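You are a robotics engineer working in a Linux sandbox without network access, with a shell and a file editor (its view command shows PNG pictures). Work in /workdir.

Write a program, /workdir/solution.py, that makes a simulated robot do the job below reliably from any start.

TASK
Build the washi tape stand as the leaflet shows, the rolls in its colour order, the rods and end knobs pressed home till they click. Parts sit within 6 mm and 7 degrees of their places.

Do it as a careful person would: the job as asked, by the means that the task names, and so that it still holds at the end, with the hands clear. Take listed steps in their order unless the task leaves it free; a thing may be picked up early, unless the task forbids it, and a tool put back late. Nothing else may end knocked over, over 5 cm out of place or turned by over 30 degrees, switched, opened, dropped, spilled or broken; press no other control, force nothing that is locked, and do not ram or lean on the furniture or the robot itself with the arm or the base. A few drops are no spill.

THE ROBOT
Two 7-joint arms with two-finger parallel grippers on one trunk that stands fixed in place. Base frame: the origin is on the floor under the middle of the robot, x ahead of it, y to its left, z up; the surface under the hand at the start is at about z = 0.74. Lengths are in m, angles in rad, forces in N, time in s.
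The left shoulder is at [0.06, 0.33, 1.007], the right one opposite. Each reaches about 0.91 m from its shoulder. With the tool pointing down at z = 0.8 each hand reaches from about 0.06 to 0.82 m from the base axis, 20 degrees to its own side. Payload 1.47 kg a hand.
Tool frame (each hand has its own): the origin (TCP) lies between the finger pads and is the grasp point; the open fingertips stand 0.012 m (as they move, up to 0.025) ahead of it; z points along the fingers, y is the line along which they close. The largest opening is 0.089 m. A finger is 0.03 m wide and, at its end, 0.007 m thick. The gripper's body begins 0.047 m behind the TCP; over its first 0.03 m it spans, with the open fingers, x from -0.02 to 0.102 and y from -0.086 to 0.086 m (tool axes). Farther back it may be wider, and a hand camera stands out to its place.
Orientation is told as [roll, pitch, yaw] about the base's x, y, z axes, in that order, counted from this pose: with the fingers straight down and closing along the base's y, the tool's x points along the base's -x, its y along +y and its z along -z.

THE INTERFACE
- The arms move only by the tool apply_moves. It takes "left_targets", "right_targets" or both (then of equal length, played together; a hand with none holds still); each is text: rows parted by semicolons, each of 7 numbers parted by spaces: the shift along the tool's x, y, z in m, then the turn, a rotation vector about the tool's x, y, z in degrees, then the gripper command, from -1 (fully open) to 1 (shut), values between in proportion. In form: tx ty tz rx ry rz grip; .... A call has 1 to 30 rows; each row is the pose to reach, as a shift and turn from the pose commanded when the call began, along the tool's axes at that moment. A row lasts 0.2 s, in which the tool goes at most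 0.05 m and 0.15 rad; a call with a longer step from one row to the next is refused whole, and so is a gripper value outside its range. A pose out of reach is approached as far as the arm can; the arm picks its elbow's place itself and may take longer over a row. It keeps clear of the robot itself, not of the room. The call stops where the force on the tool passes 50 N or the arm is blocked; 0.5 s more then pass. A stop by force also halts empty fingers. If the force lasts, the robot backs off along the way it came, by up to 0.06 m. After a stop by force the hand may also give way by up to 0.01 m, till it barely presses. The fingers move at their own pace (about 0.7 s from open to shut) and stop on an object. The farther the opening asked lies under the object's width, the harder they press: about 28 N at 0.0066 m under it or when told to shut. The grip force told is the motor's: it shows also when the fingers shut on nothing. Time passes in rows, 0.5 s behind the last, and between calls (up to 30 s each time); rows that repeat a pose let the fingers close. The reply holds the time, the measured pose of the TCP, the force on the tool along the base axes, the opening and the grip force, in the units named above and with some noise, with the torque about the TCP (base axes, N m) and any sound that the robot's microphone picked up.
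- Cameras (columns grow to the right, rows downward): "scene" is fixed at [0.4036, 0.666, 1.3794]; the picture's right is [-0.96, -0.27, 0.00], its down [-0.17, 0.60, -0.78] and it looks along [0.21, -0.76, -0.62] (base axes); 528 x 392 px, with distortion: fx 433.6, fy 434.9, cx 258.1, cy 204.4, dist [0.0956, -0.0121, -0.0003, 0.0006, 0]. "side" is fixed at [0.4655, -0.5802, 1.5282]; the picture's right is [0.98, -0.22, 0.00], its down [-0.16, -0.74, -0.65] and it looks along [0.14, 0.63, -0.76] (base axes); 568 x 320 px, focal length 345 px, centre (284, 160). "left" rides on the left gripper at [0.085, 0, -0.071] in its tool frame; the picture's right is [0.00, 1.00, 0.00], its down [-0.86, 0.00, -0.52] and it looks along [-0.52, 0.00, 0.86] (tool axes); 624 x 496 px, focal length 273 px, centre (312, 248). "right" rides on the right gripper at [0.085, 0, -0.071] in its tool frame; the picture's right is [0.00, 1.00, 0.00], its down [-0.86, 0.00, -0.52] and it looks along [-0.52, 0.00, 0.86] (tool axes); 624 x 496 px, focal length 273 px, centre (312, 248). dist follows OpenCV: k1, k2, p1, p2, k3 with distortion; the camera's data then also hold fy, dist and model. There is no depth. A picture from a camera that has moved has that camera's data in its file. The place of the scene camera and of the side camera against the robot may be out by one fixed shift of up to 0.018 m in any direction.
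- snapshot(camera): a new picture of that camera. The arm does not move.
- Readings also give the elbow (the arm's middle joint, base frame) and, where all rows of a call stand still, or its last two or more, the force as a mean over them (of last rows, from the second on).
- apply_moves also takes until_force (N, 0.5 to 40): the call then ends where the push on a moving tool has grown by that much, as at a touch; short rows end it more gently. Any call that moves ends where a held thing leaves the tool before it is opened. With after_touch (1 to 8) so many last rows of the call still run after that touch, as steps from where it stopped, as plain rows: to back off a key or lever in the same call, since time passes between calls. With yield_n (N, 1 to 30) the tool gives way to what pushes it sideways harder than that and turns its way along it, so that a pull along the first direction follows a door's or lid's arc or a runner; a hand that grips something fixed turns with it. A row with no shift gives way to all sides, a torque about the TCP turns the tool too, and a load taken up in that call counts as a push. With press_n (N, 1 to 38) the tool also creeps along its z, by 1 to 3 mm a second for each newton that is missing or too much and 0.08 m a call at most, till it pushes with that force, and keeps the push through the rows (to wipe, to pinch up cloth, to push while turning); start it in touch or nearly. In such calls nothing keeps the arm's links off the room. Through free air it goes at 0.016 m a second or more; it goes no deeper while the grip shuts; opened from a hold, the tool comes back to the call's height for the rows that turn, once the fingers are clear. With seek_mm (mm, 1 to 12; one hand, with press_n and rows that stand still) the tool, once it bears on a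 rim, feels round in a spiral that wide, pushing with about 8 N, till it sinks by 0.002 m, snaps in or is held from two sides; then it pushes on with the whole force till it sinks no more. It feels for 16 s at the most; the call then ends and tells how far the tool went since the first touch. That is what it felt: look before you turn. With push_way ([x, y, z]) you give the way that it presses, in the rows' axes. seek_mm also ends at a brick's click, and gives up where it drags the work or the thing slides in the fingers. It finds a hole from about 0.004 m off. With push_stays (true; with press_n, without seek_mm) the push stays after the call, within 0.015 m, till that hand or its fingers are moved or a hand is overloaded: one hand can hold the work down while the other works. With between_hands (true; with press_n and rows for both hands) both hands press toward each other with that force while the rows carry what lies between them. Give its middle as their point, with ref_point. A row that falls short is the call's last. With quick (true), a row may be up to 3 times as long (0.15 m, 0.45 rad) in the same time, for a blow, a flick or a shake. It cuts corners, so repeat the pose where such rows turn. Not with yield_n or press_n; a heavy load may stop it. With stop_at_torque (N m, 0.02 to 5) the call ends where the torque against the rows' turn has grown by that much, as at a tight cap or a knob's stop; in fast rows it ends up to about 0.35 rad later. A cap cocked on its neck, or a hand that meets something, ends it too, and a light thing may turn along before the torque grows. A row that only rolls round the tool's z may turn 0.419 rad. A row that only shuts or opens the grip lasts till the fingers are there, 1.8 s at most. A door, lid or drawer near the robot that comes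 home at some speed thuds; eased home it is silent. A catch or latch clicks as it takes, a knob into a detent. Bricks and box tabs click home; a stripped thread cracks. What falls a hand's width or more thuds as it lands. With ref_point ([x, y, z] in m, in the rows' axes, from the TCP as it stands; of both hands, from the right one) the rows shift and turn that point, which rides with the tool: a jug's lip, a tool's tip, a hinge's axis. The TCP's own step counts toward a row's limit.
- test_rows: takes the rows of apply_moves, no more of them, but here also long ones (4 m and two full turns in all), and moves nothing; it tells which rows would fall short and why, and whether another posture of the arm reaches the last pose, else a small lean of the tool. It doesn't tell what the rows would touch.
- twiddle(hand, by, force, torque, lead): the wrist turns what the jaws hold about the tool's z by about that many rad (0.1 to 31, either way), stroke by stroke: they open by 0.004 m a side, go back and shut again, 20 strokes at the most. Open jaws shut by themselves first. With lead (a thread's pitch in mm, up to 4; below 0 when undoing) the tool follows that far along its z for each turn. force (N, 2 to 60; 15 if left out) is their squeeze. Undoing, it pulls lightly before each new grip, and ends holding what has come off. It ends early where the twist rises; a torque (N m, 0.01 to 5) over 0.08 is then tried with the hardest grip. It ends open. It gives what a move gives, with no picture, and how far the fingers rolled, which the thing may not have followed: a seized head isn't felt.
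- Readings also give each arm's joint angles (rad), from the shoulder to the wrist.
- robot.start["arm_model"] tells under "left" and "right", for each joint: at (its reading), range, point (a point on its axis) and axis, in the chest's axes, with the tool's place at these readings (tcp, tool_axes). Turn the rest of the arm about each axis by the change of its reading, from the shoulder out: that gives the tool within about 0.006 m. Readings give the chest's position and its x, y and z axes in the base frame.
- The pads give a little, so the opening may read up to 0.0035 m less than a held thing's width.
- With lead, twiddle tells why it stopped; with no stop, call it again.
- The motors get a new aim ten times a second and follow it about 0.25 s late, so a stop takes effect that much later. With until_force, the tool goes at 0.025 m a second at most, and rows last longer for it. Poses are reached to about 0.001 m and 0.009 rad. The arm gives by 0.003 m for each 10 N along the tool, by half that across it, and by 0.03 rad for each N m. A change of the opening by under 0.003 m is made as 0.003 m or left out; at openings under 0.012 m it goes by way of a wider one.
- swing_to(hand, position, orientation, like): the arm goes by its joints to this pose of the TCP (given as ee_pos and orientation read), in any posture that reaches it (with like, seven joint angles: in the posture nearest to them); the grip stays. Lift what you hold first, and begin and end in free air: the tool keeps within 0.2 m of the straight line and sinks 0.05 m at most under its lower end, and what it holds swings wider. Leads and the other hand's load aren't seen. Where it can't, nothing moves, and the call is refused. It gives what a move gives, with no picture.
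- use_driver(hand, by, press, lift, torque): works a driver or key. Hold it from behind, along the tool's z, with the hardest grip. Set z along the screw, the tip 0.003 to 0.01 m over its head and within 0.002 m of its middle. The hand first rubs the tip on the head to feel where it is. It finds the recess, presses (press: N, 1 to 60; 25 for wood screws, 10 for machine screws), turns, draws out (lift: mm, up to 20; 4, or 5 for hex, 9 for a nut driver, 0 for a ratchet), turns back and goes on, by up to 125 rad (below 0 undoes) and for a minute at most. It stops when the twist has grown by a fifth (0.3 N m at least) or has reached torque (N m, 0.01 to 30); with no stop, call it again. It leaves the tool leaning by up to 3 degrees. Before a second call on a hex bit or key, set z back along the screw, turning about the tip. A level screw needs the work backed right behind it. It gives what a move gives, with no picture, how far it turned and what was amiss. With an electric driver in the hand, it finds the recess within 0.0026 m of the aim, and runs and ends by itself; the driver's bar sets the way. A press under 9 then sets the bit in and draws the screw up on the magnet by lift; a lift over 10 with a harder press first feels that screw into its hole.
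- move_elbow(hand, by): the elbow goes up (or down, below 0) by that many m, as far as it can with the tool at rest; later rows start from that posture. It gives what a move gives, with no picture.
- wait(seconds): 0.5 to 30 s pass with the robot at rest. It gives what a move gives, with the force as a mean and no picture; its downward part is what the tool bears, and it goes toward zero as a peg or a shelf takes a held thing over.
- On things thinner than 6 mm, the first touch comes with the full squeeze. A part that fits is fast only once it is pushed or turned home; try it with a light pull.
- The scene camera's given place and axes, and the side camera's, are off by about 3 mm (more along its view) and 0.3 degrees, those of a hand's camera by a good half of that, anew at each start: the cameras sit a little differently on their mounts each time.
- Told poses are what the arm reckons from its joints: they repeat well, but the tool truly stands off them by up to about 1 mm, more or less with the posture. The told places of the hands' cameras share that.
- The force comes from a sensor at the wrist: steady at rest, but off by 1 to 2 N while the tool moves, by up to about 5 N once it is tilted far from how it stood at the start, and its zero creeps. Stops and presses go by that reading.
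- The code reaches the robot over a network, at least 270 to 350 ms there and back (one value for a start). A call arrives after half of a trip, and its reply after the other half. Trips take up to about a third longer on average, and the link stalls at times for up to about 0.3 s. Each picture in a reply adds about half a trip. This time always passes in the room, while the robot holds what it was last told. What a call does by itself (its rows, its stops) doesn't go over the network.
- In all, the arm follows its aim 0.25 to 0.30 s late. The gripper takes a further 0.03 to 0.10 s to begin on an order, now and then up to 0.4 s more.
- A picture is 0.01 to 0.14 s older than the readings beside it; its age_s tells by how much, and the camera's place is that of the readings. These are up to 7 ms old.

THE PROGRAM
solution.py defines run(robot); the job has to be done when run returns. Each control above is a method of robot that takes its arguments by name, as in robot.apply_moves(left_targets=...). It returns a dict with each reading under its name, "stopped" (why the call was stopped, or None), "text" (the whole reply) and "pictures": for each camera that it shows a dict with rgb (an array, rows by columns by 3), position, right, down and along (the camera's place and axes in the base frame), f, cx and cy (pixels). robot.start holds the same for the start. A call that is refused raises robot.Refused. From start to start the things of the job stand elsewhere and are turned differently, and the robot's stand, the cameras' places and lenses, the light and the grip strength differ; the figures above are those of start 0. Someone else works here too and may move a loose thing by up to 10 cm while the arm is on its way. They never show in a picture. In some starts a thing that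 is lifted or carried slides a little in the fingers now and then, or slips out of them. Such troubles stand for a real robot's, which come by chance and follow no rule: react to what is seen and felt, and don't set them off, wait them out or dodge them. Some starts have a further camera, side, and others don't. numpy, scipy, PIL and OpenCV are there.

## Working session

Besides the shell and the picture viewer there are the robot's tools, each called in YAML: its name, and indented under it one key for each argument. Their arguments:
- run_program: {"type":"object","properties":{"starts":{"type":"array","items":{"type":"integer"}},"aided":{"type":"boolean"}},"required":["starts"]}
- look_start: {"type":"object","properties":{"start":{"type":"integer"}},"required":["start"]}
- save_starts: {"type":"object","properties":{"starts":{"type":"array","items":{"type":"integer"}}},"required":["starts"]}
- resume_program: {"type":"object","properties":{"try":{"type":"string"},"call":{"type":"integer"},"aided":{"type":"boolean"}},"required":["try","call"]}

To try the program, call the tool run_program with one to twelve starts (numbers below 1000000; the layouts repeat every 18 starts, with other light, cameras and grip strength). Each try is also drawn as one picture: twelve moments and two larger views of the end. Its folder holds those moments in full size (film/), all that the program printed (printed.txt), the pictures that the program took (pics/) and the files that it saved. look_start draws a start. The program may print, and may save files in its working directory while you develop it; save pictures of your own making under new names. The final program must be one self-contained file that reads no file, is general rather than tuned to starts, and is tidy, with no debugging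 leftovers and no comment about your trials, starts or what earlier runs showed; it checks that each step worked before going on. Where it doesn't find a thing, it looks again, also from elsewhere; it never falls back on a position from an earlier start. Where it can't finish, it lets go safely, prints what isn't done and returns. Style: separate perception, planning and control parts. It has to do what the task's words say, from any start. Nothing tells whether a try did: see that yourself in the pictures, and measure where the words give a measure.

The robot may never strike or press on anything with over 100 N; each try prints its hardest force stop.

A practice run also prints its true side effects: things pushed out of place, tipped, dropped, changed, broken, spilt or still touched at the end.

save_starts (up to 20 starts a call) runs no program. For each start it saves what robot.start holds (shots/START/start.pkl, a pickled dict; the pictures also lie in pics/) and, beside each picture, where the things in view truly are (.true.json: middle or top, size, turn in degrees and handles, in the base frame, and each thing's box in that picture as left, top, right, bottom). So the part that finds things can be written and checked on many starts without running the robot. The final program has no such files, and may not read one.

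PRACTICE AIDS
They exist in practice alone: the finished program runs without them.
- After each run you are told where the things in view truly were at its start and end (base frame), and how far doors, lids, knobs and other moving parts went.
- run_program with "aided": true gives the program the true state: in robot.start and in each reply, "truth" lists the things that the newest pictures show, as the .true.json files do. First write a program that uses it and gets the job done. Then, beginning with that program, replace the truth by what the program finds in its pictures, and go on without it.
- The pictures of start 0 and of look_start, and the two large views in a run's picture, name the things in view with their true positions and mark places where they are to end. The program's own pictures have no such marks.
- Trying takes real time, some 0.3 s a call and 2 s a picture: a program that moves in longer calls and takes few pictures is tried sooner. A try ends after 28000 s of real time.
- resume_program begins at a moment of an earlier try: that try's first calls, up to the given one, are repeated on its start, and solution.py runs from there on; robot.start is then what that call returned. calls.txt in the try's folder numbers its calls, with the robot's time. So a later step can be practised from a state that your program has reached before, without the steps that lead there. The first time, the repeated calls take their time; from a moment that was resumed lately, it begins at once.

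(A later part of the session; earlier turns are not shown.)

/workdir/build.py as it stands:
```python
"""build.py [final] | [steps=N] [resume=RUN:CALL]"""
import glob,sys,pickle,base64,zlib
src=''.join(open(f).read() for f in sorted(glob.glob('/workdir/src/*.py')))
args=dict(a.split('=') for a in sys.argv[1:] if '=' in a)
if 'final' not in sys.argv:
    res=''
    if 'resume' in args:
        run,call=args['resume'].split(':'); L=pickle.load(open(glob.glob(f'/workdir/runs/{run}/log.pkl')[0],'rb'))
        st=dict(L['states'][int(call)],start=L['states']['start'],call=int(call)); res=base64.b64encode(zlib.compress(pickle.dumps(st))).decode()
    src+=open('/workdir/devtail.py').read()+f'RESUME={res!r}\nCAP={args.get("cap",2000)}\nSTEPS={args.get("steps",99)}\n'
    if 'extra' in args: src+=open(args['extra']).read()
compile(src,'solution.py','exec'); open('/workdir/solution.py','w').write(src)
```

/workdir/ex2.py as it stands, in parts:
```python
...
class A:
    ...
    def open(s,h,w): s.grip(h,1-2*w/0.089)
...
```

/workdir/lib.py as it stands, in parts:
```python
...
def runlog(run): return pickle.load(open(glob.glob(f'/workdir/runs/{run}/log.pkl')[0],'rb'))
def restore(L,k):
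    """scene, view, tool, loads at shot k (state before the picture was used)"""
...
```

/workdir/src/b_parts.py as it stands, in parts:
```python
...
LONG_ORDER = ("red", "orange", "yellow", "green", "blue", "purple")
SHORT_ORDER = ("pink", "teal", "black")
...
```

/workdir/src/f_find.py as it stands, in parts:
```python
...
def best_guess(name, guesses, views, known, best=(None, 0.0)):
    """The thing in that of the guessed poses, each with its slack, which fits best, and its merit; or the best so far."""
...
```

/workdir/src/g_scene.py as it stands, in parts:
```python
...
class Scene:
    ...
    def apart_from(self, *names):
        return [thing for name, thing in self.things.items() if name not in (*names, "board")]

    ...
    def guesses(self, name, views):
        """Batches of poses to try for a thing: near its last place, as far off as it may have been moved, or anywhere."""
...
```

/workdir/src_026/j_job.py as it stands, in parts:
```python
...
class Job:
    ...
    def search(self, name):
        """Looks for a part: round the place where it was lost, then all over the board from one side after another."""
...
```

```bash
cd /workdir; cat src/i_control.py
```

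```text
# ======================================================================================
# Control: the hands
# ======================================================================================

class Setback(Exception):
    """Something did not work out; the step may be tried again."""


class Dropped(Setback):
    def __init__(self, name, place):
        super().__init__(f"the {name} slipped out of the fingers")
        self.name, self.place = name, place


class Misfit(Setback):
    """The part sits in the fingers so that it cannot be set in; it has to be taken anew."""


class Refusal(Setback):
    """The robot would not do a move."""


class Hands:
    """The two arms as the readings tell them, what they hold, and their plain moves."""

    def __init__(self, robot):
        self.robot, self.reading, self.clicks = robot, robot.start, 0
        self.grips = dict.fromkeys(HANDS, -1.0)
        self.loads, self.widths = dict.fromkeys(HANDS), dict.fromkeys(HANDS)
        self.aims = {hand: self.tool(hand) for hand in HANDS}

    def tool(self, hand):
        axes = Rotation.from_euler("xyz", self.reading[hand + "_orientation"]).as_matrix() @ TOOL_DOWN
        return pose(self.reading[hand + "_ee_pos"], axes)

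    def place(self, hand):
        return np.array(self.reading[hand + "_ee_pos"])

    def opening(self, hand):
        return self.reading[hand + "_opening"]

    def force(self, hand):
        return np.array(self.reading[hand + "_ft_force"])

    def state(self, hand):
        return ArmState(np.array(self.reading[hand + "_joint angles"]), self.opening(hand), self.loads[hand])

    def call(self, control, aims, **arguments):
        """Works one of the robot's controls, which leaves hands with new aims; tells whether it ran to its end."""
        try:
            self.reading = getattr(self.robot, control)(**arguments)
        except self.robot.Refused as refusal:
            raise Refusal(f"{control} was refused: {refusal}") from None
        self.aims.update({hand: self.tool(hand) for hand in HANDS} if self.reading["stopped"] else aims)
        self.clicks += "snap" in str(self.reading.get("heard"))
        for hand, load in self.loads.items():
            if load is not None and self.opening(hand) < self.widths[hand] - 6 * MM:
                self.loads[hand] = None
                raise Dropped(load.name, apply(self.tool(hand), load.centre))
        return not self.reading["stopped"]

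    def play(self, paths, **options):
        """Plays a row for each pose in the paths of the hands named."""
        def row(hand, T):
            step = inverse(self.aims[hand]) @ T
            return " ".join(f"{value:.5f}" for value in (*step[:3, 3], *rotvec(step[:3, :3]) / DEG, self.grips[hand]))

        rows = {hand + "_targets": "; ".join(row(hand, T) for T in path) for hand, path in paths.items()}
        return self.call("apply_moves", {hand: path[-1] for hand, path in paths.items()}, **rows, **options)

    def nudge(self, shifts):
        """Shifts the aims of hands."""
        return self.play({hand: [shifted(self.aims[hand], shift)] for hand, shift in shifts.items()})

    def relax(self, hands, way):
        """Takes back the strain with which the hands press along the way."""
        strains = {hand: ((self.aims[hand][:3, 3] - self.place(hand)) @ way) * way for hand in hands}
        count = int(max(map(norm, strains.values())) / (3.5 * MM)) + 1
        self.play({hand: [shifted(self.aims[hand], -k / count * strains[hand]) for k in range(1, count + 1)] for hand in hands})

    def move(self, hand, targets, step=0.02, touch=None):
        """Goes in straight lines through the targets, or till it meets `touch` newtons; tells whether it got there."""
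        path, guard = [self.aims[hand]], {"until_force": touch} if touch else {}
        for target in targets:
            distance, angle = gap(path[-1], target)
            count = int(max(distance / step, angle / 0.1)) + 1
            path += [blend(path[-1], target, k / count) for k in range(1, count + 1)]
        return all(self.play({hand: path[first:first + 30]}, **guard) for first in range(1, len(path), 30))

    def reach(self, hand, *targets, touch=None):
        """Goes through free air; it is a setback if the hand does not get there."""
        if not self.move(hand, targets, touch=touch) or gap(self.tool(hand), targets[-1])[0] > 6 * MM:
            raise Setback(f"the {hand} hand was held up on its way")

    def swing(self, hand, tool, posture):
        with warnings.catch_warnings():
            warnings.simplefilter("ignore")
            orientation = Rotation.from_matrix(tool[:3, :3] @ TOOL_DOWN).as_euler("xyz")
        if not self.call("swing_to", {hand: tool}, hand=hand, position=tool[:3, 3].tolist(),
                         orientation=orientation.tolist(), like=posture.tolist()):
            raise Setback(f"the {hand} arm was stopped: {self.reading['stopped']}")

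    def open_to(self, hand, opening):
        """Sets the fingers, and lets go of what they hold."""
        self.loads[hand], self.grips[hand] = None, float(np.clip(1 - 2 * opening / WIDEST, -1, 1))
        self.play({hand: [self.aims[hand]]})

    def shut_on(self, hand, width):
        """Tells whether the fingers came to rest on something of that width."""
        self.open_to(hand, 0.0)
        self.widths[hand] = width
        return abs(self.opening(hand) - width) < 4 * MM

    def shot(self, hand):
        self.call("wait", {}, seconds=0.5)
        screens = [Thing("hand", hand_shape(self.opening(each), whole=each != hand), self.tool(each)) for each in HANDS]
        screens += [load.at(self.tool(each) @ load.pose) for each, load in self.loads.items() if load is not None]
        return Shot(hand, self.robot.snapshot(camera=hand)["pictures"][hand], self.tool(hand), screens)


# ======================================================================================
# Control: skills
# ======================================================================================

RUN_UP = 4 * MM
SLIDE_LIMITS, SNAP_LIMITS, PULL_LIMITS = (7.0, 12.0), (11.0, 33.0), (5.0, 5.0)
SEARCH = [np.zeros(3), np.zeros(3), *circle(1.5 * MM, count=4)]


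def give(force, way):
    """The shift with which a hand yields to the part of a force that lies across its way."""
    aside = force - (force @ way) * way
    return unit(aside) * np.clip(norm(aside) - 0.7, 0, 4) * 0.35 * MM


class Skills:
    """Looking, taking, laying down, holding the upright, and setting parts in. Each checks its own outcome."""

    def __init__(self, hands, scene, planner):
        self.hands, self.scene, self.planner = hands, scene, planner
        self.manoeuvres = Manoeuvres(planner, hands.state)
        self.held_level = None

    def look(self, hand):
        return self.scene.view(self.hands.shot(hand))

    def travel(self, hand, plan):
        """Swings the arm to where the plan begins, by another way if the robot will not go the first."""
        if plan is None:
            raise Setback(f"the {hand} hand has no room")
        if hand == "left":
            self.let_go()
        for _ in range(4):
            state, space = self.hands.state(hand), self.planner.space(hand, self.hands.state(other(hand)))
            way = self.planner.route(hand, state.posture, plan.posture, space, tool_points(state.opening, state.load))
            if way is None:
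                break
            if all(self.swing(hand, posture) for posture in way):
                return
        raise Setback(f"the {hand} arm has no clear way")

    def swing(self, hand, posture):
        """Tells whether the arm took the posture."""
        try:
            self.hands.swing(hand, self.planner.arms[hand].forward(posture)[0][0], posture)
            if np.abs(self.hands.state(hand).posture - posture).max() < 0.4:
                return True
        except Refusal:
            pass
        self.planner.refused[hand].append(posture)
        return False

    def rest(self, hand):
        if hand == "left":
            self.let_go()
        if abs(self.hands.place(hand)[1]) < 0.55 or self.hands.place(hand)[2] < 1.05:
            self.travel(hand, self.manoeuvres.rest(hand))

    def look_at(self, hand, point, bearing=0.0):
        """A view of the point from above, or None if the arm has no room for it."""
        plan = self.manoeuvres.look(hand, point, bearing)
        if plan is None:
            return None
        self.travel(hand, plan)
        if self.hands.loads[hand] is None and self.hands.grips[hand] > -1:
            self.hands.open_to(hand, WIDEST)
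        return self.look(hand)

    def release(self, hand):
        """Opens the fingers a little and draws them back."""
        self.hands.open_to(hand, self.hands.opening(hand) + RELEASE)
        self.hands.move(hand, [backed(self.hands.aims[hand], STANDOFF)], step=0.012)

    def take(self, hand, name, plan):
        """Picks a part up as planned, after a last look. Tells False if that look calls for another plan."""
        planned, grasp, opening = plan.note
        if hand == "left":
            self.let_go()
        self.hands.open_to(hand, opening)
        self.travel(hand, plan)
        view = self.look(hand)
        if not self.scene.find(name, [view]):
            self.scene.lose(name, self.scene.lost.get(name))
            return False
        self.scene.review([view], near=self.scene[name].centre, spare=[name])
        tool = most_like(self.scene[name], planned) @ grasp.tool
        path = pick_path(tool)
        distance, angle = gap(path[0], plan.poses[0])
        clear, as_planned = (self.manoeuvres.clearance(hand, poses, opening, name) for poses in (path, plan.poses))
        if distance > 0.015 or angle > 12 * DEG or clear < np.clip(as_planned - 1 * MM, -3 * MM, -1 * MM):
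            return False
        if not self.hands.move(hand, [path[1], tool], step=5 * MM, touch=6):
            if gap(self.hands.tool(hand), tool)[0] > 3.5 * MM:
                self.hands.move(hand, [path[0]])
                raise Setback("the fingers met something on their way down")
            self.hands.nudge({hand: 1.2 * MM * EZ})
        if not self.hands.shut_on(hand, grasp.width):
            self.hands.open_to(hand, opening)
            self.hands.move(hand, [path[0]])
            raise Setback("the fingers did not close on it")
        self.hands.loads[hand] = self.scene.things.pop(name).at(inverse(grasp.tool))
        self.hands.move(hand, path[-2:], step=0.012)
        return True

    def see_load(self, hand, view):
        """Finds how the part sits in the fingers; tells whether it shows there."""
        load = measure_load(self.hands.loads[hand], self.hands.tool(hand), view)
        if load is not None:
            self.hands.loads[hand] = load
        return load is not None

    def lay_down(self, hand, wanted=lambda thing: True):
        """Lays the held part on a free spot of the board."""
        self.see_load(hand, self.look(hand))
        load = self.hands.loads[hand]
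        plan = self.manoeuvres.lay_down(hand, load, self.hands.widths[hand], wanted)
        self.travel(hand, plan)
        self.lower(hand, shifted(plan.poses[2], -1.5 * MM * EZ))
        self.scene.put(load.at(plan.note))

    def lower(self, hand, tool):
        """Goes down to the pose, or till the held part touches, and lets go."""
        self.hands.move(hand, [tool], step=4 * MM, touch=4)
        self.release(hand)

    def hold(self, level):
        """Steadies the upright with the left hand at the given height."""
        if self.held_level == level:
            return
        self.let_go()
        self.hands.open_to("left", HOLD_OPENING)
        plan = self.manoeuvres.hold(level)
        self.travel("left", plan)
        if not self.scene.measure_stand(self.look("left")):
            raise Setback("the stand is not where it was")
        tool = hold_pose(self.scene["upright"].pose, level, plan.note)
        self.held_level = level
        if not (self.hands.move("left", [backed(tool, 0.05), tool], touch=6) and self.hands.shut_on("left", UPRIGHT_WIDTH * MM)):
            self.let_go()
            raise Setback("the left hand did not get hold of the upright")

    def let_go(self):
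        if self.held_level is not None:
            self.held_level = None
            self.hands.open_to("left", HOLD_OPENING)
            self.hands.move("left", [backed(self.hands.aims["left"], STANDOFF)], step=0.012)

    def line_up(self, seat):
        """Brings the held part before its seat, with both in sight; gives the pose that the part is to reach."""
        for _ in range(3):
            view = self.look("right")
            if not self.see_load("right", view):
                raise Misfit("it does not show in the fingers")
            if is_end_on(self.hands.loads["right"], self.scene.cameras["right"]):
                raise Misfit("it has turned too far in the fingers")
            goal = self.scene.measure_seat(seat, view)
            if goal is None:
                raise Setback("the seat does not show")
            load = self.hands.loads["right"]
            if seat.host != "base":
                goal = most_like(load.at(goal), self.hands.tool("right") @ load.pose)
            lookout = seat_path(seat, goal, load.pose)[0]
            distance, angle = gap(self.hands.tool("right"), lookout)
            if distance < 8 * MM and angle < 7 * DEG:
                return goal
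            if distance > 0.02 or angle > 10 * DEG:
                self.travel("right", self.manoeuvres.seat(seat, load.pose, self.hands.widths["right"], self.hands.state("left")))
            else:
                self.hands.reach("right", lookout)
        raise Setback("the part does not line up with its seat")

    def feed(self, way, travel, step, limits, enough=0.0):
        """Feeds the right hand along the way while the left keeps the stand in its place; both give way sideways.

        It ends after the travel, at a click, or where the push passes a limit: the first of the two,
        or the second once it has gone far enough. Gives how far it went.
        """
        hands, clicks = self.hands, self.hands.clicks
        working = ("right",) if self.held_level is None else HANDS
        start, zero = ({hand: read(hand) for hand in HANDS} for read in (hands.place, hands.force))
        for _ in range(30):
            moved = {hand: (hands.place(hand) - start[hand]) @ way for hand in HANDS}
            forces = {hand: hands.force(hand) - zero[hand] for hand in working}
            gone, push = moved["right"] - moved["left"], -forces["right"] @ way
            if hands.clicks > clicks or gone > travel - 0.7 * MM or push > limits[int(gone > enough)]:
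                break
            steps = {"right": min(step if push < 3 else 2.5 * MM, travel - gone + 0.5 * MM), "left": -np.clip(moved["left"], 0, 3 * MM)}
            if not hands.nudge({hand: steps[hand] * way + give(forces[hand], way) for hand in working}):
                break
        if push > 2:
            hands.relax(working, way)
        return gone

    def enter(self, seat):
        """Feels the held part into its seat, and presses it home if it is one that snaps.

        A part that sticks fast half way is left there, as pulling it out would drag the stand along.
        """
        for offset in SEARCH:
            goal = self.line_up(seat) @ pose(offset)
            lookout, clear, mouth = seat_path(seat, goal, self.hands.loads["right"].pose)[:3]
            way, clicks, steady = -goal[:3, 2], self.hands.clicks, self.hands.aims["left"]
            self.hands.reach("right", clear, shifted(mouth, -RUN_UP * way))
            beyond, step, limits = (5 * MM, 4 * MM, SNAP_LIMITS) if seat.snaps else (1 * MM, 6 * MM, SLIDE_LIMITS)
            gone = self.feed(way, RUN_UP + seat.depth + beyond, step, limits, RUN_UP + seat.hold)
            if gone > RUN_UP + seat.hold or self.hands.clicks > clicks:
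                return
            if self.feed(-way, gone, 6 * MM, PULL_LIMITS) < gone - RUN_UP:
                return
            self.hands.move("right", [clear, lookout], step=0.01)
            self.hands.move("left", [steady])
        raise Misfit("it does not go in")

    def check(self, seat):
        """Whether the part shows in its seat, from where the right hand is or else from before the seat."""
        if self.scene.shows_mounted(seat, self.look("right")):
            return True
        self.travel("right", self.manoeuvres.inspect(seat))
        return self.scene.shows_mounted(seat, self.look("right"))

    def push_home(self, seat):
        """Presses a part that sticks in its seat with the shut fingertips."""
        self.hands.open_to("right", 0.0)
        plan = self.manoeuvres.push(seat.part)
        self.travel("right", plan)
        goal = self.scene.measure_seat(seat, self.look("right"))
        if goal is None:
            raise Setback("the seat does not show")
        lookout, clear, end = push_path(self.scene[seat.part].at(goal), plan.note)
        self.hands.reach("right", clear, shifted(end, (seat.depth + RUN_UP) * goal[:3, 2]))
        self.feed(-goal[:3, 2], RUN_UP + seat.depth + 5 * MM, 4 * MM, SNAP_LIMITS)
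        self.hands.move("right", [clear, lookout], step=0.01)
```

```bash
cd /workdir; cat src/j_job.py
```

```text
# ======================================================================================
# The job
# ======================================================================================

ATTEMPTS = 10
OVERVIEW_HEIGHT = 1.13


class GiveUp(Exception):
    """The job cannot be finished."""


class Job:
    def __init__(self, robot):
        self.hands = Hands(robot)
        cameras = {hand: Camera(robot.start["pictures"][hand], self.hands.tool(hand)) for hand in HANDS}
        self.scene = Scene(cameras)
        self.skills = Skills(self.hands, self.scene, Planner(robot.start, self.scene))
        self.manoeuvres = self.skills.manoeuvres
        self.steps, self.clicks_before = seats(), 0

    def overview(self):
        """Looks down from high above, from further places if need be, till the fixtures are found; gives the views."""
        shots = []
        for places in (((0.32, 0.2, -0.15), (0.55, 0.2, -0.15)), ((0.43, 0.4, -0.35),), ((0.65, 0.3, -0.1),)):
            for x, *ys in places:
                for hand, y in zip(HANDS, ys):
                    self.hands.move(hand, [pose((x, y, OVERVIEW_HEIGHT), TOOL_DOWN)], step=0.035)
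                shots += [self.hands.shot(hand) for hand in HANDS]
            for hand, camera in self.scene.cameras.items():
                camera.calibrate([shot for shot in shots if shot.hand == hand])
            if self.scene.take_in_fixtures(shots):
                return [self.scene.view(shot) for shot in shots]
        raise GiveUp("the board, the base, the holder and the leaflet were not all found")

    def sweep(self, bearing=0.0):
        """Closer views of the whole board, each hand taking its own side."""
        views = []
        for hand, sides in (("left", (0.08, 0.27)), ("right", (-0.31, -0.1))):
            self.skills.rest(other(hand))
            views += [self.skills.look_at(hand, self.scene["board"].centre + side * EY, bearing) for side in sides]
        return [view for view in views if view is not None]

    def survey(self):
        views = self.overview() + self.sweep()
        for name in (*FIXTURES, *LOOSE_PARTS):
            self.scene.find(name, views)

    def search(self, name):
        """Looks for a part: round the place where it was lost, then all over the board from one side after another."""
        views = []
        if name in self.scene.lost:
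            place = np.append(self.scene.lost[name][:2], BOARD_Z)
            hand = "left" if place[1] > 0.15 else "right"
            self.skills.rest(other(hand))
            views = [self.skills.look_at(hand, place, bearing) for bearing in (-35 * DEG, 35 * DEG)]
        for bearing in (0, 70 * DEG, -70 * DEG, None):
            views = [view for view in views if view is not None]
            if views and self.scene.find(name, views, TRUSTED + 0.1 * (bearing is not None)):
                return self.scene.review(views, spare=[name])
            if bearing is not None:
                views += self.sweep(bearing)
                self.scene.review(views, spare=[name])
        raise GiveUp(f"the {name} was not found")

    def partner(self, level):
        """The left arm as it will be while a part is set in."""
        if level is None or level == self.skills.held_level:
            return self.hands.state("left") if level else self.manoeuvres.parked("left")
        return self.manoeuvres.holding(level) or self.manoeuvres.parked("left")

    def fetch(self, seat, level):
        """Gets the part into the right hand, in a grasp in which it can be seated."""
        name = seat.part
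        grasps = self.manoeuvres.seatable(seat, self.partner(level))
        if not grasps:
            raise Setback("its seat is out of reach")
        for _ in range(6):
            if name not in self.scene.things:
                self.search(name)
            if self.scene[name].centre[1] > self.scene["base"].centre[1] + 0.1:
                self.skills.rest("left")
            plan = self.manoeuvres.pick("right", self.scene[name], grasps)
            if plan is None or plan.cost > 6:
                alone = self.manoeuvres.pick("right", self.scene[name], grasps, self.manoeuvres.parked("left"))
                if alone is not None and (plan is None or alone.cost < plan.cost - 1.5):
                    self.skills.rest("left")
                    plan = self.manoeuvres.pick("right", self.scene[name], grasps)
            if plan is None and not self.relay(name, grasps) and not self.clear_round(name):
                raise Setback("there is no room for the fingers round it")
            if plan is not None and self.skills.take("right", name, plan):
                return
        raise Setback("it could not be taken")

    def relay(self, name, grasps, later=None):
        """Moves a part, in any grasp and with either hand, to where the right hand can take it in one of the grasps.

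        `later` are the manoeuvres of the scene as it will be by then, if that is not as it is now.
        Tells False if there is no room for the fingers round the part.
        """
        thing, parked, later = self.scene[name], self.manoeuvres.parked, later or self.manoeuvres
        anyhow, righting = GRASPS[thing.shape] + SPARE_GRASPS[thing.shape], RIGHTING_GRASPS.get(thing.shape, [])
        for ways, fit in product((anyhow, righting), (ROOMY, NARROW, BRUSHING)):
            plans = {hand: self.manoeuvres.pick(hand, thing, ways, parked(other(hand)), [fit]) for hand in HANDS}
            if any(plans.values()):
                break
        else:
            return False
        hand = min(filter(plans.get, HANDS), key=lambda hand: plans[hand].cost)
        onward = anyhow if ways is righting and thing.shape is KNOB else grasps
        self.skills.let_go()
        self.skills.rest(other(hand))
        if self.skills.take(hand, name, plans[hand]):
            self.skills.lay_down(hand, lambda laid: later.pick("right", laid, onward, parked("left"), [ROOMY]) is not None)
            self.skills.rest("left")
        return True

    def clear_round(self, name):
        """Moves away a loose part that lies close by; tells whether there was one that could be."""
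        distances = {each: norm(self.scene[each].centre - self.scene[name].centre) - self.scene[each].shape.radius
                     for each in LOOSE_PARTS if each in self.scene.things and each not in (name, *self.scene.mounted)}
        near = [each for each in sorted(distances, key=distances.get) if distances[each] < 0.06]
        return any(self.relay(each, GRASPS[self.scene[each].shape]) for each in near)

    def make_room(self):
        """Moves away the parts that lie so near the slot that they could not be taken once the upright is in it."""
        slot = apply(self.scene["base"].pose, SLOT_PLACE * MM * EY)
        for index, seat in enumerate(self.steps):
            for _ in range(3):
                if index == 0 or seat.part not in self.scene.things or norm(self.scene[seat.part].centre - slot) > 0.14:
                    break
                later = self.manoeuvres.after(self.steps[:index])
                grasps = later.seatable(seat, later.parked("left"))
                easy = later.pick("right", self.scene[seat.part], grasps, later.parked("left"), [ROOMY]) is not None
                if easy or not self.relay(seat.part, grasps, later):
                    break

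    def steadying_level(self, seat):
        """The height at which the left hand is to hold the upright in this step, if at all."""
        return seat.level or (None if seat.host == "base" else self.skills.held_level or HOLE_HEIGHT["short rod"] * MM)

    def set_in(self, seat):
        """Takes the part, sets it into its seat and lets go of it."""
        if self.hands.loads["right"] is None:
            if seat.host == "base":
                self.make_room()
            self.fetch(seat, self.steadying_level(seat))
        level = self.steadying_level(seat)
        plan = self.manoeuvres.seat(seat, self.hands.loads["right"].pose, self.hands.widths["right"], self.partner(level))
        if plan is None:
            raise Misfit("it cannot be set in as it is held")
        self.skills.travel("right", plan)
        if level is not None:
            self.skills.hold(level)
        self.clicks_before = self.hands.clicks
        with suppress(Dropped):
            self.skills.enter(seat)
        self.scene.mount(seat)
        self.skills.release("right")

    def mount(self, seat):
        """One step of the leaflet, with its check: a click where one is due, else a look."""
        if seat.part not in self.scene.mounted:
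            self.set_in(seat)
        if seat.snaps and self.hands.clicks > self.clicks_before:
            return
        if not self.skills.check(seat):
            self.scene.lose(seat.part)
            raise Setback("it is not on the stand")
        if seat.snaps:
            self.skills.hold(seat.level)
            self.skills.push_home(seat)
            if self.hands.clicks == self.clicks_before:
                raise Setback("it did not click")

    def regroup(self, seat, setback, count):
        """Gets ready for another attempt: with more room, with free hands and, now and then, with a fresh look at all."""
        afresh = count % 3 == 0
        if count > 1 and self.hands.loads["left"] is None:
            self.skills.rest("left")
        for hand, load in self.hands.loads.items():
            if load is not None and (afresh or isinstance(setback, Misfit) or (hand, load.name) != ("right", seat.part)):
                self.skills.lay_down(hand)
        if afresh:
            views = self.sweep()
            self.scene.find_stand(views)
            self.scene.review(views)

    def carry_out(self, seat):
        last = None
        for count in range(ATTEMPTS):
            try:
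                if last is not None:
                    self.regroup(seat, last, count)
                return self.mount(seat)
            except Setback as setback:
                print(f"{seat.part}: {setback}")
                last = setback
                if isinstance(setback, Dropped):
                    self.scene.lose(setback.name, setback.place)
        raise GiveUp(f"the {seat.part} could not be put in its place")

    def build(self):
        self.survey()
        while self.steps:
            self.carry_out(self.steps[0])
            self.steps.pop(0)
            self.skills.planner.forget_refusals()

    def put_away(self, hand):
        """Lays down what the hand holds: on a free spot, or else right where it is."""
        with suppress(Exception):
            self.skills.lay_down(hand)
        if self.hands.loads[hand] is not None:
            self.skills.lower(hand, shifted(self.hands.aims[hand], (TABLE_Z - self.hands.place(hand)[2]) * EZ))

    def leave(self):
        """Lets go of the stand, lays down what is still held and takes both hands away."""
        with suppress(Exception):
            self.skills.let_go()
        for hand in HANDS:
            with suppress(Exception):
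                if self.hands.loads[hand] is not None:
                    self.put_away(hand)
            with suppress(Exception):
                if "board" in self.scene.things:
                    self.skills.rest(hand)


def run(robot):
    job = Job(robot)
    try:
        job.build()
        print("The stand is built.")
    except Exception as reason:
        print(f"Stopped: {reason}. Not done: {', '.join(seat.part for seat in job.steps)}.")
    job.leave()
```

```bash
cd /workdir; cat t31.py; cat t8.py; cat lib.py; ls runs | tail -15
```

```text
from lib import *
def test(run,name,shots,known=None,least=TRUSTED):
    L=runlog(run); sc=restore(L,shots[0])[0]; views=[restore(L,k)[1] for k in shots]
    if known is False: sc.things.pop(name,None)
    t=time.time(); ok=sc.find(name,views); r=sc.things.get(name)
    key={'first knob':'end knob','second knob':'end knob'}.get(name,name if name in ('upright',*RODS) else 'washi roll')
    tr=[x for x in (L['shots'][shots[-1]]['truth'] or []) if x['name']==key]
    if r is not None: tr=sorted(tr,key=lambda x:norm(np.array(x['centre'])-r.centre))[:1]
    print(run,name,shots,'%.1fs'%(time.time()-t),ok,r and (r.centre.round(3),r.pose[2,:3].round(2)),'TRUE',[(x['centre'],x.get('tilt')) for x in tr][:2])
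if __name__=='__main__':
  for k in ([9,10],[11],[12]): test('026_start41','upright',k)
  for k in ([17,18],[21,22]): test('026_start51','long rod',k)
  test('026_start48','purple',[22,23])
from lib import *
SC=pickle.load(open('data/scenes.pkl','rb'))
def setup(i):
    st=pickle.load(open(f'shots/{i}/start.pkl','rb'))
    sc=Scene({h:Camera(st['pictures'][h],pose(st[h+'_ee_pos'],Rotation.from_euler('xyz',st[h+'_orientation']).as_matrix()@TOOL_DOWN)) for h in HANDS})
    for n,T in SC[i].items(): sc.put(Thing(n,KINDS[n].shape,T))
    pl=Planner(st,sc); S={h:ArmState(np.array(st[h+'_joint angles']),WIDEST) for h in HANDS}
    return sc,pl,S,Manoeuvres(pl,S.get)
if __name__=='__main__':
  for i in map(int,sys.argv[1:]):
    t0=time.time(); sc,pl,S,M=setup(i); out=[]; rest={}
    for h in HANDS: rest[h]=S[h]=ArmState(M.rest(h).posture,WIDEST)
    held=None
    for s in seats():
        t=sc[s.part]
        if s.level: held=M.holding(s.level)
        G=M.seatable(s,held or rest['left'])
        p=M.pick('right',t,G,held); tag=''
        if p is None and held: p=M.pick('right',t,G); tag='P'
        if p is None:
            for h in HANDS[::-1]:
                p=M.pick(h,t,GRASPS[t.shape]+SPARE_GRASPS[t.shape]); tag='relay'+h[0]
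                if p: 
                    del sc.things[s.part]
                    q=M.lay_down(h,t.at(inverse(p.note[1].tool)),p.note[1].width,lambda x:M.pick('right',x,G,M.parked('left')) is not None)
                    tag+='w%d'%(p.note[1].width/MM)+('' if q else '-NOLAY'); break
        out.append('%s:%s'%(s.part[:3],'XXX' if p is None else '%s%.1f%s'%(tag,p.cost,'n' if p.note[2]-p.note[1].width<0.01 else '')))
        sc.mount(s)
    print(i,sc['base'].pose[:2,3].round(2),' '.join(out),'t=%.0f'%(time.time()-t0),flush=True)
import glob,json,pickle,sys,time
exec(''.join(open(f).read() for f in sorted(glob.glob('/workdir/src/*.py'))))
np.set_printoptions(precision=4,suppress=True,linewidth=200)
def load(f):
    d=json.load(open(f[:-4]+'.json')); d['rgb']=cv2.imread(f)[:,:,::-1].copy(); return d
def told(p): return pose(p['position'],axes_from(np.array(p['along']),np.array(p['right'])))
def survey(i): return pickle.load(open(f'/workdir/data/survey{i}.pkl','rb'))
def draw(view,things,others=(),scale=3,crop=True,pad=25,gamma=0.75,match=False):
    im=(255*(np.clip(view.rgb,0,255)/255)**gamma).astype(np.uint8)[:,:,::-1]
    im=cv2.resize(im,None,fx=scale,fy=scale,interpolation=cv2.INTER_CUBIC).copy(); allp=[]
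    for t in things:
        P,N=view.outline(t,[o for o in others if o is not t])
        if not len(P): continue
        uv,_=view.project(apply(t.pose,P)); allp.append(uv)
        for u in uv: cv2.circle(im,(int(u[0]*scale),int(u[1]*scale)),1 if scale>2 else 0,(0,0,255),-1)
    if crop and allp:
        a=np.vstack(allp); lo=np.maximum((a.min(0)-pad)*scale,0).astype(int); hi=((a.max(0)+pad)*scale).astype(int)
        im=im[lo[1]:hi[1],lo[0]:hi[0]]
    return im
def sheet(ims,out,width=1600):
    rows=[[]];w=0
    for im in ims:
        if w+im.shape[1]>width and rows[-1]: rows.append([]);w=0
        rows[-1].append(im);w+=im.shape[1]
    H=sum(max(i.shape[0] for i in r) for r in rows); W=max(sum(i.shape[1] for i in r) for r in rows)
    M=np.zeros((H,W,3),np.uint8);y=0
    for r in rows:
        x=0
        for im in r: M[y:y+im.shape[0],x:x+im.shape[1]]=im; x+=im.shape[1]
        y+=max(i.shape[0] for i in r)
    cv2.imwrite(out,M)
def runlog(run): return pickle.load(open(glob.glob(f'/workdir/runs/{run}/log.pkl')[0],'rb'))
def restore(L,k):
    """scene, view, tool, loads at shot k (state before the picture was used)"""
    s=L['shots'][k]; st=s['state']; start=L['states']['start']
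    cams={h:Camera.__new__(Camera) for h in HANDS}
    for h,c in cams.items(): c.mount,c.cast=st['cams'][h]
    sc=Scene(cams)
    for n,T in st['things'].items(): sc.put(Thing(n,KINDS[n].shape,T))
    sc.mounted=dict(st['mounted']); sc.lost=dict(st.get('lost',{}))
    H=Hands.__new__(Hands); H.reading=st['reading']; H.widths=st['widths']; H.grips=st['grips']; H.loads={h:l and Thing(l[0],KINDS[l[0]].shape,l[1]) for h,l in st['loads'].items()}
    pic=dict(s['pic'],rgb=cv2.imdecode(np.frombuffer(s['pic']['rgb'],np.uint8),1)); hand=s['hand']
    screens=[Thing("hand", hand_shape(H.opening(e), whole=e != hand), H.tool(e)) for e in HANDS]+[l.at(H.tool(e)@l.pose) for e,l in H.loads.items() if l is not None]
    shot=Shot(hand,pic,s['tool'],screens)
    return sc,(sc.view(shot) if 'board' in sc.things else None),H,shot
def mano(L,sc,H):
    pl=Planner(L['states']['start'],sc); return Manoeuvres(pl,H.state)
026_start45
026_start48
026_start51
027_start100
027_start101
027_start102
027_start103
027_start104
027_start105
027_start106
027_start107
027_start108
027_start109
027_start110
027_start111
```

```bash
cd /workdir; grep -h -B14 -A3 "feed gone [0-9]\.[0-9] of 21" runs/027_start10[0-4]/log.txt | cut -c1-200 | head -150
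```

```text
  -> measure_stand base d[-0.4 1.0 -0.5] t[0.0 0.0 -0.1] s0.71 n406 cpu0.1
   136 296s apply L[450.1 56.2 886.9] e[0.9 -0.6 0.1] o70.0 F[0.7 -0.4 -0.3]   
   137 298s apply L[449.9 56.3 887.1] e[0.7 -0.5 0.3] o50.0 F[1.1 -0.8 -0.2]   
enter short rod
   shot 20 right
  -> load short rod tries 1 best 0.86 d[1.2 -0.0 -0.8] t[0.0 0.9 0.0]
  -> measure_stand base d[0.3 0.8 -0.9] t[0.0 0.0 -0.2] s0.79 n300 cpu0.1
  -> measure_seat short rod upright d[-1.4 0.1 3.2] t[0.3 0.1 -0.0] s0.89 n140 cpu0.4
   140 301s apply R[450.2 -0.2 894.6] e[0.2 0.6 -0.0] o23.5 F[0.0 0.5 -0.2]   
   141 302s apply L[450.0 56.5 887.1] e[0.8 -0.3 0.3] o50.0 F[1.7 -0.1 -0.3] R[450.0 2.9 894.5] e[0.0 -0.3 -0.1] o23.5 F[-1.2 -1.5 0.7]   
   142 303s apply L[450.4 58.1 887.1] e[1.1 1.6 0.3] o50.0 F[1.6 3.0 -0.2] R[450.6 4.6 894.8] e[0.8 -2.6 -0.0] o23.5 F[-2.6 -5.8 2.1]   
   143 304s apply L[450.5 58.3 887.1] e[1.3 3.7 0.3] o50.0 F[0.8 6.0 0.1] R[450.7 5.0 894.9] e[1.6 -4.7 -0.6] o23.5 F[-2.3 -8.8 2.6]   
   144 305s apply L[450.8 58.1 887.1] e[1.6 5.6 0.3] o50.0 F[-0.7 10.3 2.2] R[451.4 5.1 895.5] e[2.9 -7.1 -0.8] o23.5 F[-1.7 -11.9 1.9]   
   145 308s apply L[449.6 57.7 886.7] e[0.3 -0.4 -0.1] o50.0 F[0.7 -3.2 -0.5] R[449.2 5.5 896.0] e[0.8 0.4 -0.3] o23.5 F[0.3 1.1 -0.6]   
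  -> feed gone 3.4 of 21.0 aside [-1.6 0.0 1.6] calls 5
   146 310s apply R[450.7 -15.1 906.9] e[0.8 -0.3 0.3] o23.5 F[0.2 0.6 -0.6]   
   147 311s apply L[449.3 57.2 886.7] e[0.1 0.4 -0.1] o50.0 F[1.6 -1.1 -0.6]   
   shot 21 right
  -> load short rod tries 1 best 0.86 d[0.1 0.0 0.0] t[-0.0 0.4 -0.0]
  -> measure_stand base d[-0.2 -0.2 -0.4] t[0.0 -0.0 0.1] s0.82 n304 cpu0.1
  -> measure_seat short rod upright d[-1.9 0.6 3.4] t[0.1 -0.0 0.0] s0.79 n142 cpu0.4
   150 315s apply R[449.9 -0.1 894.8] e[0.6 -0.3 0.1] o23.5 F[0.2 0.5 -0.2]   
   151 316s apply L[449.5 57.5 886.5] e[0.3 0.7 -0.3] o50.0 F[1.1 -0.2 -0.4] R[450.0 4.2 895.0] e[0.7 0.0 0.3] o23.5 F[0.2 -0.9 0.3]   
   152 317s apply L[449.8 58.7 886.7] e[0.6 2.3 -0.1] o50.0 F[1.2 3.2 -0.4] R[450.3 5.8 894.9] e[1.0 -2.4 0.2] o23.5 F[-1.0 -5.6 1.7]   
   153 318s apply L[449.9 59.0 886.7] e[0.7 4.2 -0.1] o50.0 F[1.1 6.3 0.2] R[450.3 6.0 895.4] e[1.3 -4.7 0.2] o23.5 F[-1.4 -8.7 2.7]   
   154 319s apply L[450.2 59.0 886.8] e[1.0 6.1 0.0] o50.0 F[-0.3 10.4 1.6] R[450.5 6.4 895.7] e[1.9 -6.8 -0.3] o23.5 F[-1.0 -12.2 2.4]   
   155 320s apply L[449.4 59.0 886.7] e[0.2 -0.0 -0.1] o50.0 F[0.9 -0.6 -0.4] R[448.9 6.9 895.7] e[0.3 0.5 -0.3] o23.5 F[0.1 0.3 -0.3]   
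  -> feed gone 4.6 of 21.0 aside [-0.7 -0.0 1.3] calls 5
   156 322s apply R[449.7 -13.7 906.1] e[0.4 0.1 -0.6] o23.5 F[0.1 0.5 -0.5]   
   157 323s apply L[449.3 58.1 886.7] e[0.1 1.3 -0.1] o50.0 F[1.7 0.6 -0.4]   
   shot 22 right
```

```bash
cd /workdir; cat > t41.py <<'E'
import re,glob,sys
for f in sorted(glob.glob(f'runs/{sys.argv[1]}_*/log.txt')):
    L=open(f).read().split('\n'); cur=None; out=[]
    for i,l in enumerate(L):
        if l.startswith('enter'): cur=l[6:]; out.append([cur,[]])
        if 'measure_seat' in l and out: ms=re.search(r'd(\[.*?\]) t.*? s([\d.]+)',l).groups()
        if 'feed gone' in l and cur:
            m=re.search(r'gone (\S+) of (\S+) aside (\[.*?\])',l); out[-1][1].append((m.group(1),m.group(2),m.group(3),ms))
    for n,v in out:
        if len(v)>1 or (len(sys.argv)>2 and sys.argv[2] in n): print(f[5:17],n,' | '.join('%s/%s a%s seat%s s%s'%(a,b,c,*d) for a,b,c,d in v))
E
python3 t41.py 027 rod
```

```text
027_start100 long rod 15.9/21.0 a[-1.0 -0.0 0.9] seat[-1.9 -0.6 0.0] s0.98
027_start100 short rod 14.5/21.0 a[-1.0 -0.0 1.7] seat[-1.8 -0.7 -2.4] s0.73
027_start101 upright 4.0/29.0 a[-0.4 -0.4 0.0] seat[-1.9 0.2 3.6] s0.97 | 3.7/29.0 a[-0.0 0.0 0.0] seat[-1.9 0.2 3.3] s0.97 | 27.9/29.0 a[-3.1 -0.8 0.0] seat[-1.9 0.2 3.5] s0.97
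027_start101 long rod 15.6/21.0 a[-1.9 -0.0 1.9] seat[-2.0 -0.1 -0.0] s0.98
027_start101 short rod 13.9/21.0 a[-1.7 0.0 1.2] seat[-2.0 -0.2 1.1] s0.79
027_start102 long rod 15.1/21.0 a[-1.7 -0.0 2.3] seat[-1.9 -0.2 -0.0] s0.99
027_start102 short rod 3.4/21.0 a[-1.6 0.0 1.6] seat[-1.4 0.1 3.2] s0.89 | 4.6/21.0 a[-0.7 -0.0 1.3] seat[-1.9 0.6 3.4] s0.79 | 15.3/21.0 a[-1.9 0.0 1.6] seat[0.1 0.5 1.4] s0.09
027_start104 long rod 15.5/21.0 a[-2.2 -0.0 2.6] seat[-2.1 -0.5 -0.0] s0.86
027_start104 short rod 14.9/21.0 a[-3.1 -0.0 3.8] seat[-2.4 -0.7 3.2] s0.83
027_start104 red 15.3/29.0 a[-0.3 0.0 -1.1] seat[-0.7 0.1 -0.4] s0.35 | 31.6/29.0 a[0.8 -0.0 -3.0] seat[0.2 0.1 -0.5] s0.42
027_start105 long rod 16.5/21.0 a[-2.9 0.0 3.6] seat[-2.0 -0.0 -0.0] s0.98
027_start105 short rod 4.6/21.0 a[-1.0 0.0 1.5] seat[-2.0 -0.7 -1.7] s0.77 | 14.9/21.0 a[-2.6 0.0 3.1] seat[-2.1 -0.4 -1.2] s0.81
027_start105 purple 16.9/21.5 a[-0.4 0.0 -0.8] seat[-1.5 -0.2 0.2] s0.62 | 21.0/21.5 a[0.6 -0.0 1.0] seat[-0.5 -0.3 2.7] s0.58
027_start106 long rod 15.9/21.0 a[-1.5 -0.0 1.5] seat[-2.0 -0.6 0.0] s0.98
027_start106 short rod 13.9/21.0 a[-0.9 -0.0 1.5] seat[-2.0 -0.8 -1.7] s0.76
027_start107 long rod 15.5/21.0 a[-2.5 -0.0 2.3] seat[-2.0 -0.1 -0.0] s0.83
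027_start107 short rod 16.6/21.0 a[-3.9 -0.0 3.0] seat[-2.0 0.0 1.9] s0.60
027_start108 long rod 16.1/21.0 a[-2.2 -0.0 1.6] seat[-2.0 -0.1 -0.0] s0.99
027_start108 short rod 5.2/21.0 a[-2.5 0.0 2.8] seat[-2.0 -0.8 -0.7] s0.73 | 4.1/21.0 a[-1.3 -0.0 0.9] seat[-2.1 -0.5 0.8] s0.73 | 17.9/21.0 a[-2.3 -0.0 -0.5] seat[-2.0 -0.2 1.1] s0.71
027_start109 long rod 15.7/21.0 a[-1.7 -0.0 2.7] seat[-2.1 -0.4 -0.0] s0.98
027_start109 short rod 16.9/21.0 a[-4.4 -0.0 4.4] seat[-2.1 0.0 2.4] s0.84
027_start109 second knob 16.9/17.0 a[-1.4 0.0 0.9] seat[-2.1 -1.7 0.9] s0.80 | 9.9/17.0 a[-1.3 0.0 1.2] seat[-2.7 0.7 1.5] s0.89
027_start110 long rod 15.9/21.0 a[-3.4 -0.0 3.1] seat[-2.0 -0.2 -0.0] s0.97
027_start110 short rod 5.3/21.0 a[-1.5 -0.0 1.7] seat[-1.9 0.6 2.7] s0.68 | 4.9/21.0 a[-1.8 -0.0 1.5] seat[-1.9 0.7 3.1] s0.83 | 15.7/21.0 a[-2.2 -0.0 1.5] seat[-1.7 -1.3 -2.8] s0.58
027_start111 upright 7.3/29.0 a[0.0 0.0 0.0] seat[-2.0 0.2 3.3] s0.97 | 28.3/29.0 a[-1.0 -1.1 0.0] seat[-2.0 0.2 3.0] s0.98
027_start111 long rod 4.5/21.0 a[-1.3 -0.0 1.2] seat[-2.0 -0.3 -0.0] s0.77 | 15.1/21.0 a[-2.5 -0.0 3.3] seat[-1.9 -0.0 3.4] s0.93
027_start111 short rod 14.2/21.0 a[-2.7 0.0 2.7] seat[-2.1 -0.7 -0.8] s0.78
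```

```bash
cd /workdir; rm -rf src_027; cp -r src src_028; cat > t42.py <<'E'
from lib import *
# roll find merits on the logged last looks
for run in ('027_start100','027_start105','027_start109'):
    L=runlog(run); txt=open(f'runs/{run}/log.txt').read().split('\n'); out=[]
    for i,l in enumerate(txt):
        if l.startswith('take right') and l.split()[2] in LONG_ORDER+SHORT_ORDER:
            name=l.split()[2]; k=next(int(m.split()[1]) for m in txt[i:] if m.strip().startswith('shot'))
            old=next(m for m in txt[i:] if 'find '+name in m)
            sc,view,H,shot=restore(L,k); b=(None,0.0)
            g=next(sc.guesses(name,[view])); b=best_guess(name,g,[view],sc.apart_from(name))
            out.append('%s %.2f(%s)'%(name[:3],b[1],old.split('[')[1].split(']')[0]))
    print(run,' '.join(out))
E
OMP_NUM_THREADS=1 timeout 500 python3 t42.py; (OMP_NUM_THREADS=1 nohup python3 t8.py $(seq 0 17) > t8_028.txt 2>&1 &) ; python3 build.py cap=2600
```

```text
027_start100 red 0.91(0.88) ora 0.78(0.79) yel 0.76(0.73) gre 0.91(0.94) blu 0.86(0.87) pur 0.80(0.85) pin 0.83(0.83) tea 0.88(0.90) bla 0.90(0.92)
027_start105 red 0.92(0.90) ora 0.79(0.83) yel 0.86(0.89) gre 0.92(0.92) blu 0.91(0.88) pur 0.82(0.85) pin 0.85(0.88) tea 0.88(0.92) bla 0.92(0.87)
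027_start109 red 0.90(0.88) ora 0.74(0.75) yel 0.85(0.85) gre 0.90(0.93) blu 0.90(0.91) pur 0.82(0.84) pin 0.83(0.84) tea 0.88(0.89) bla 0.90(0.89)
```

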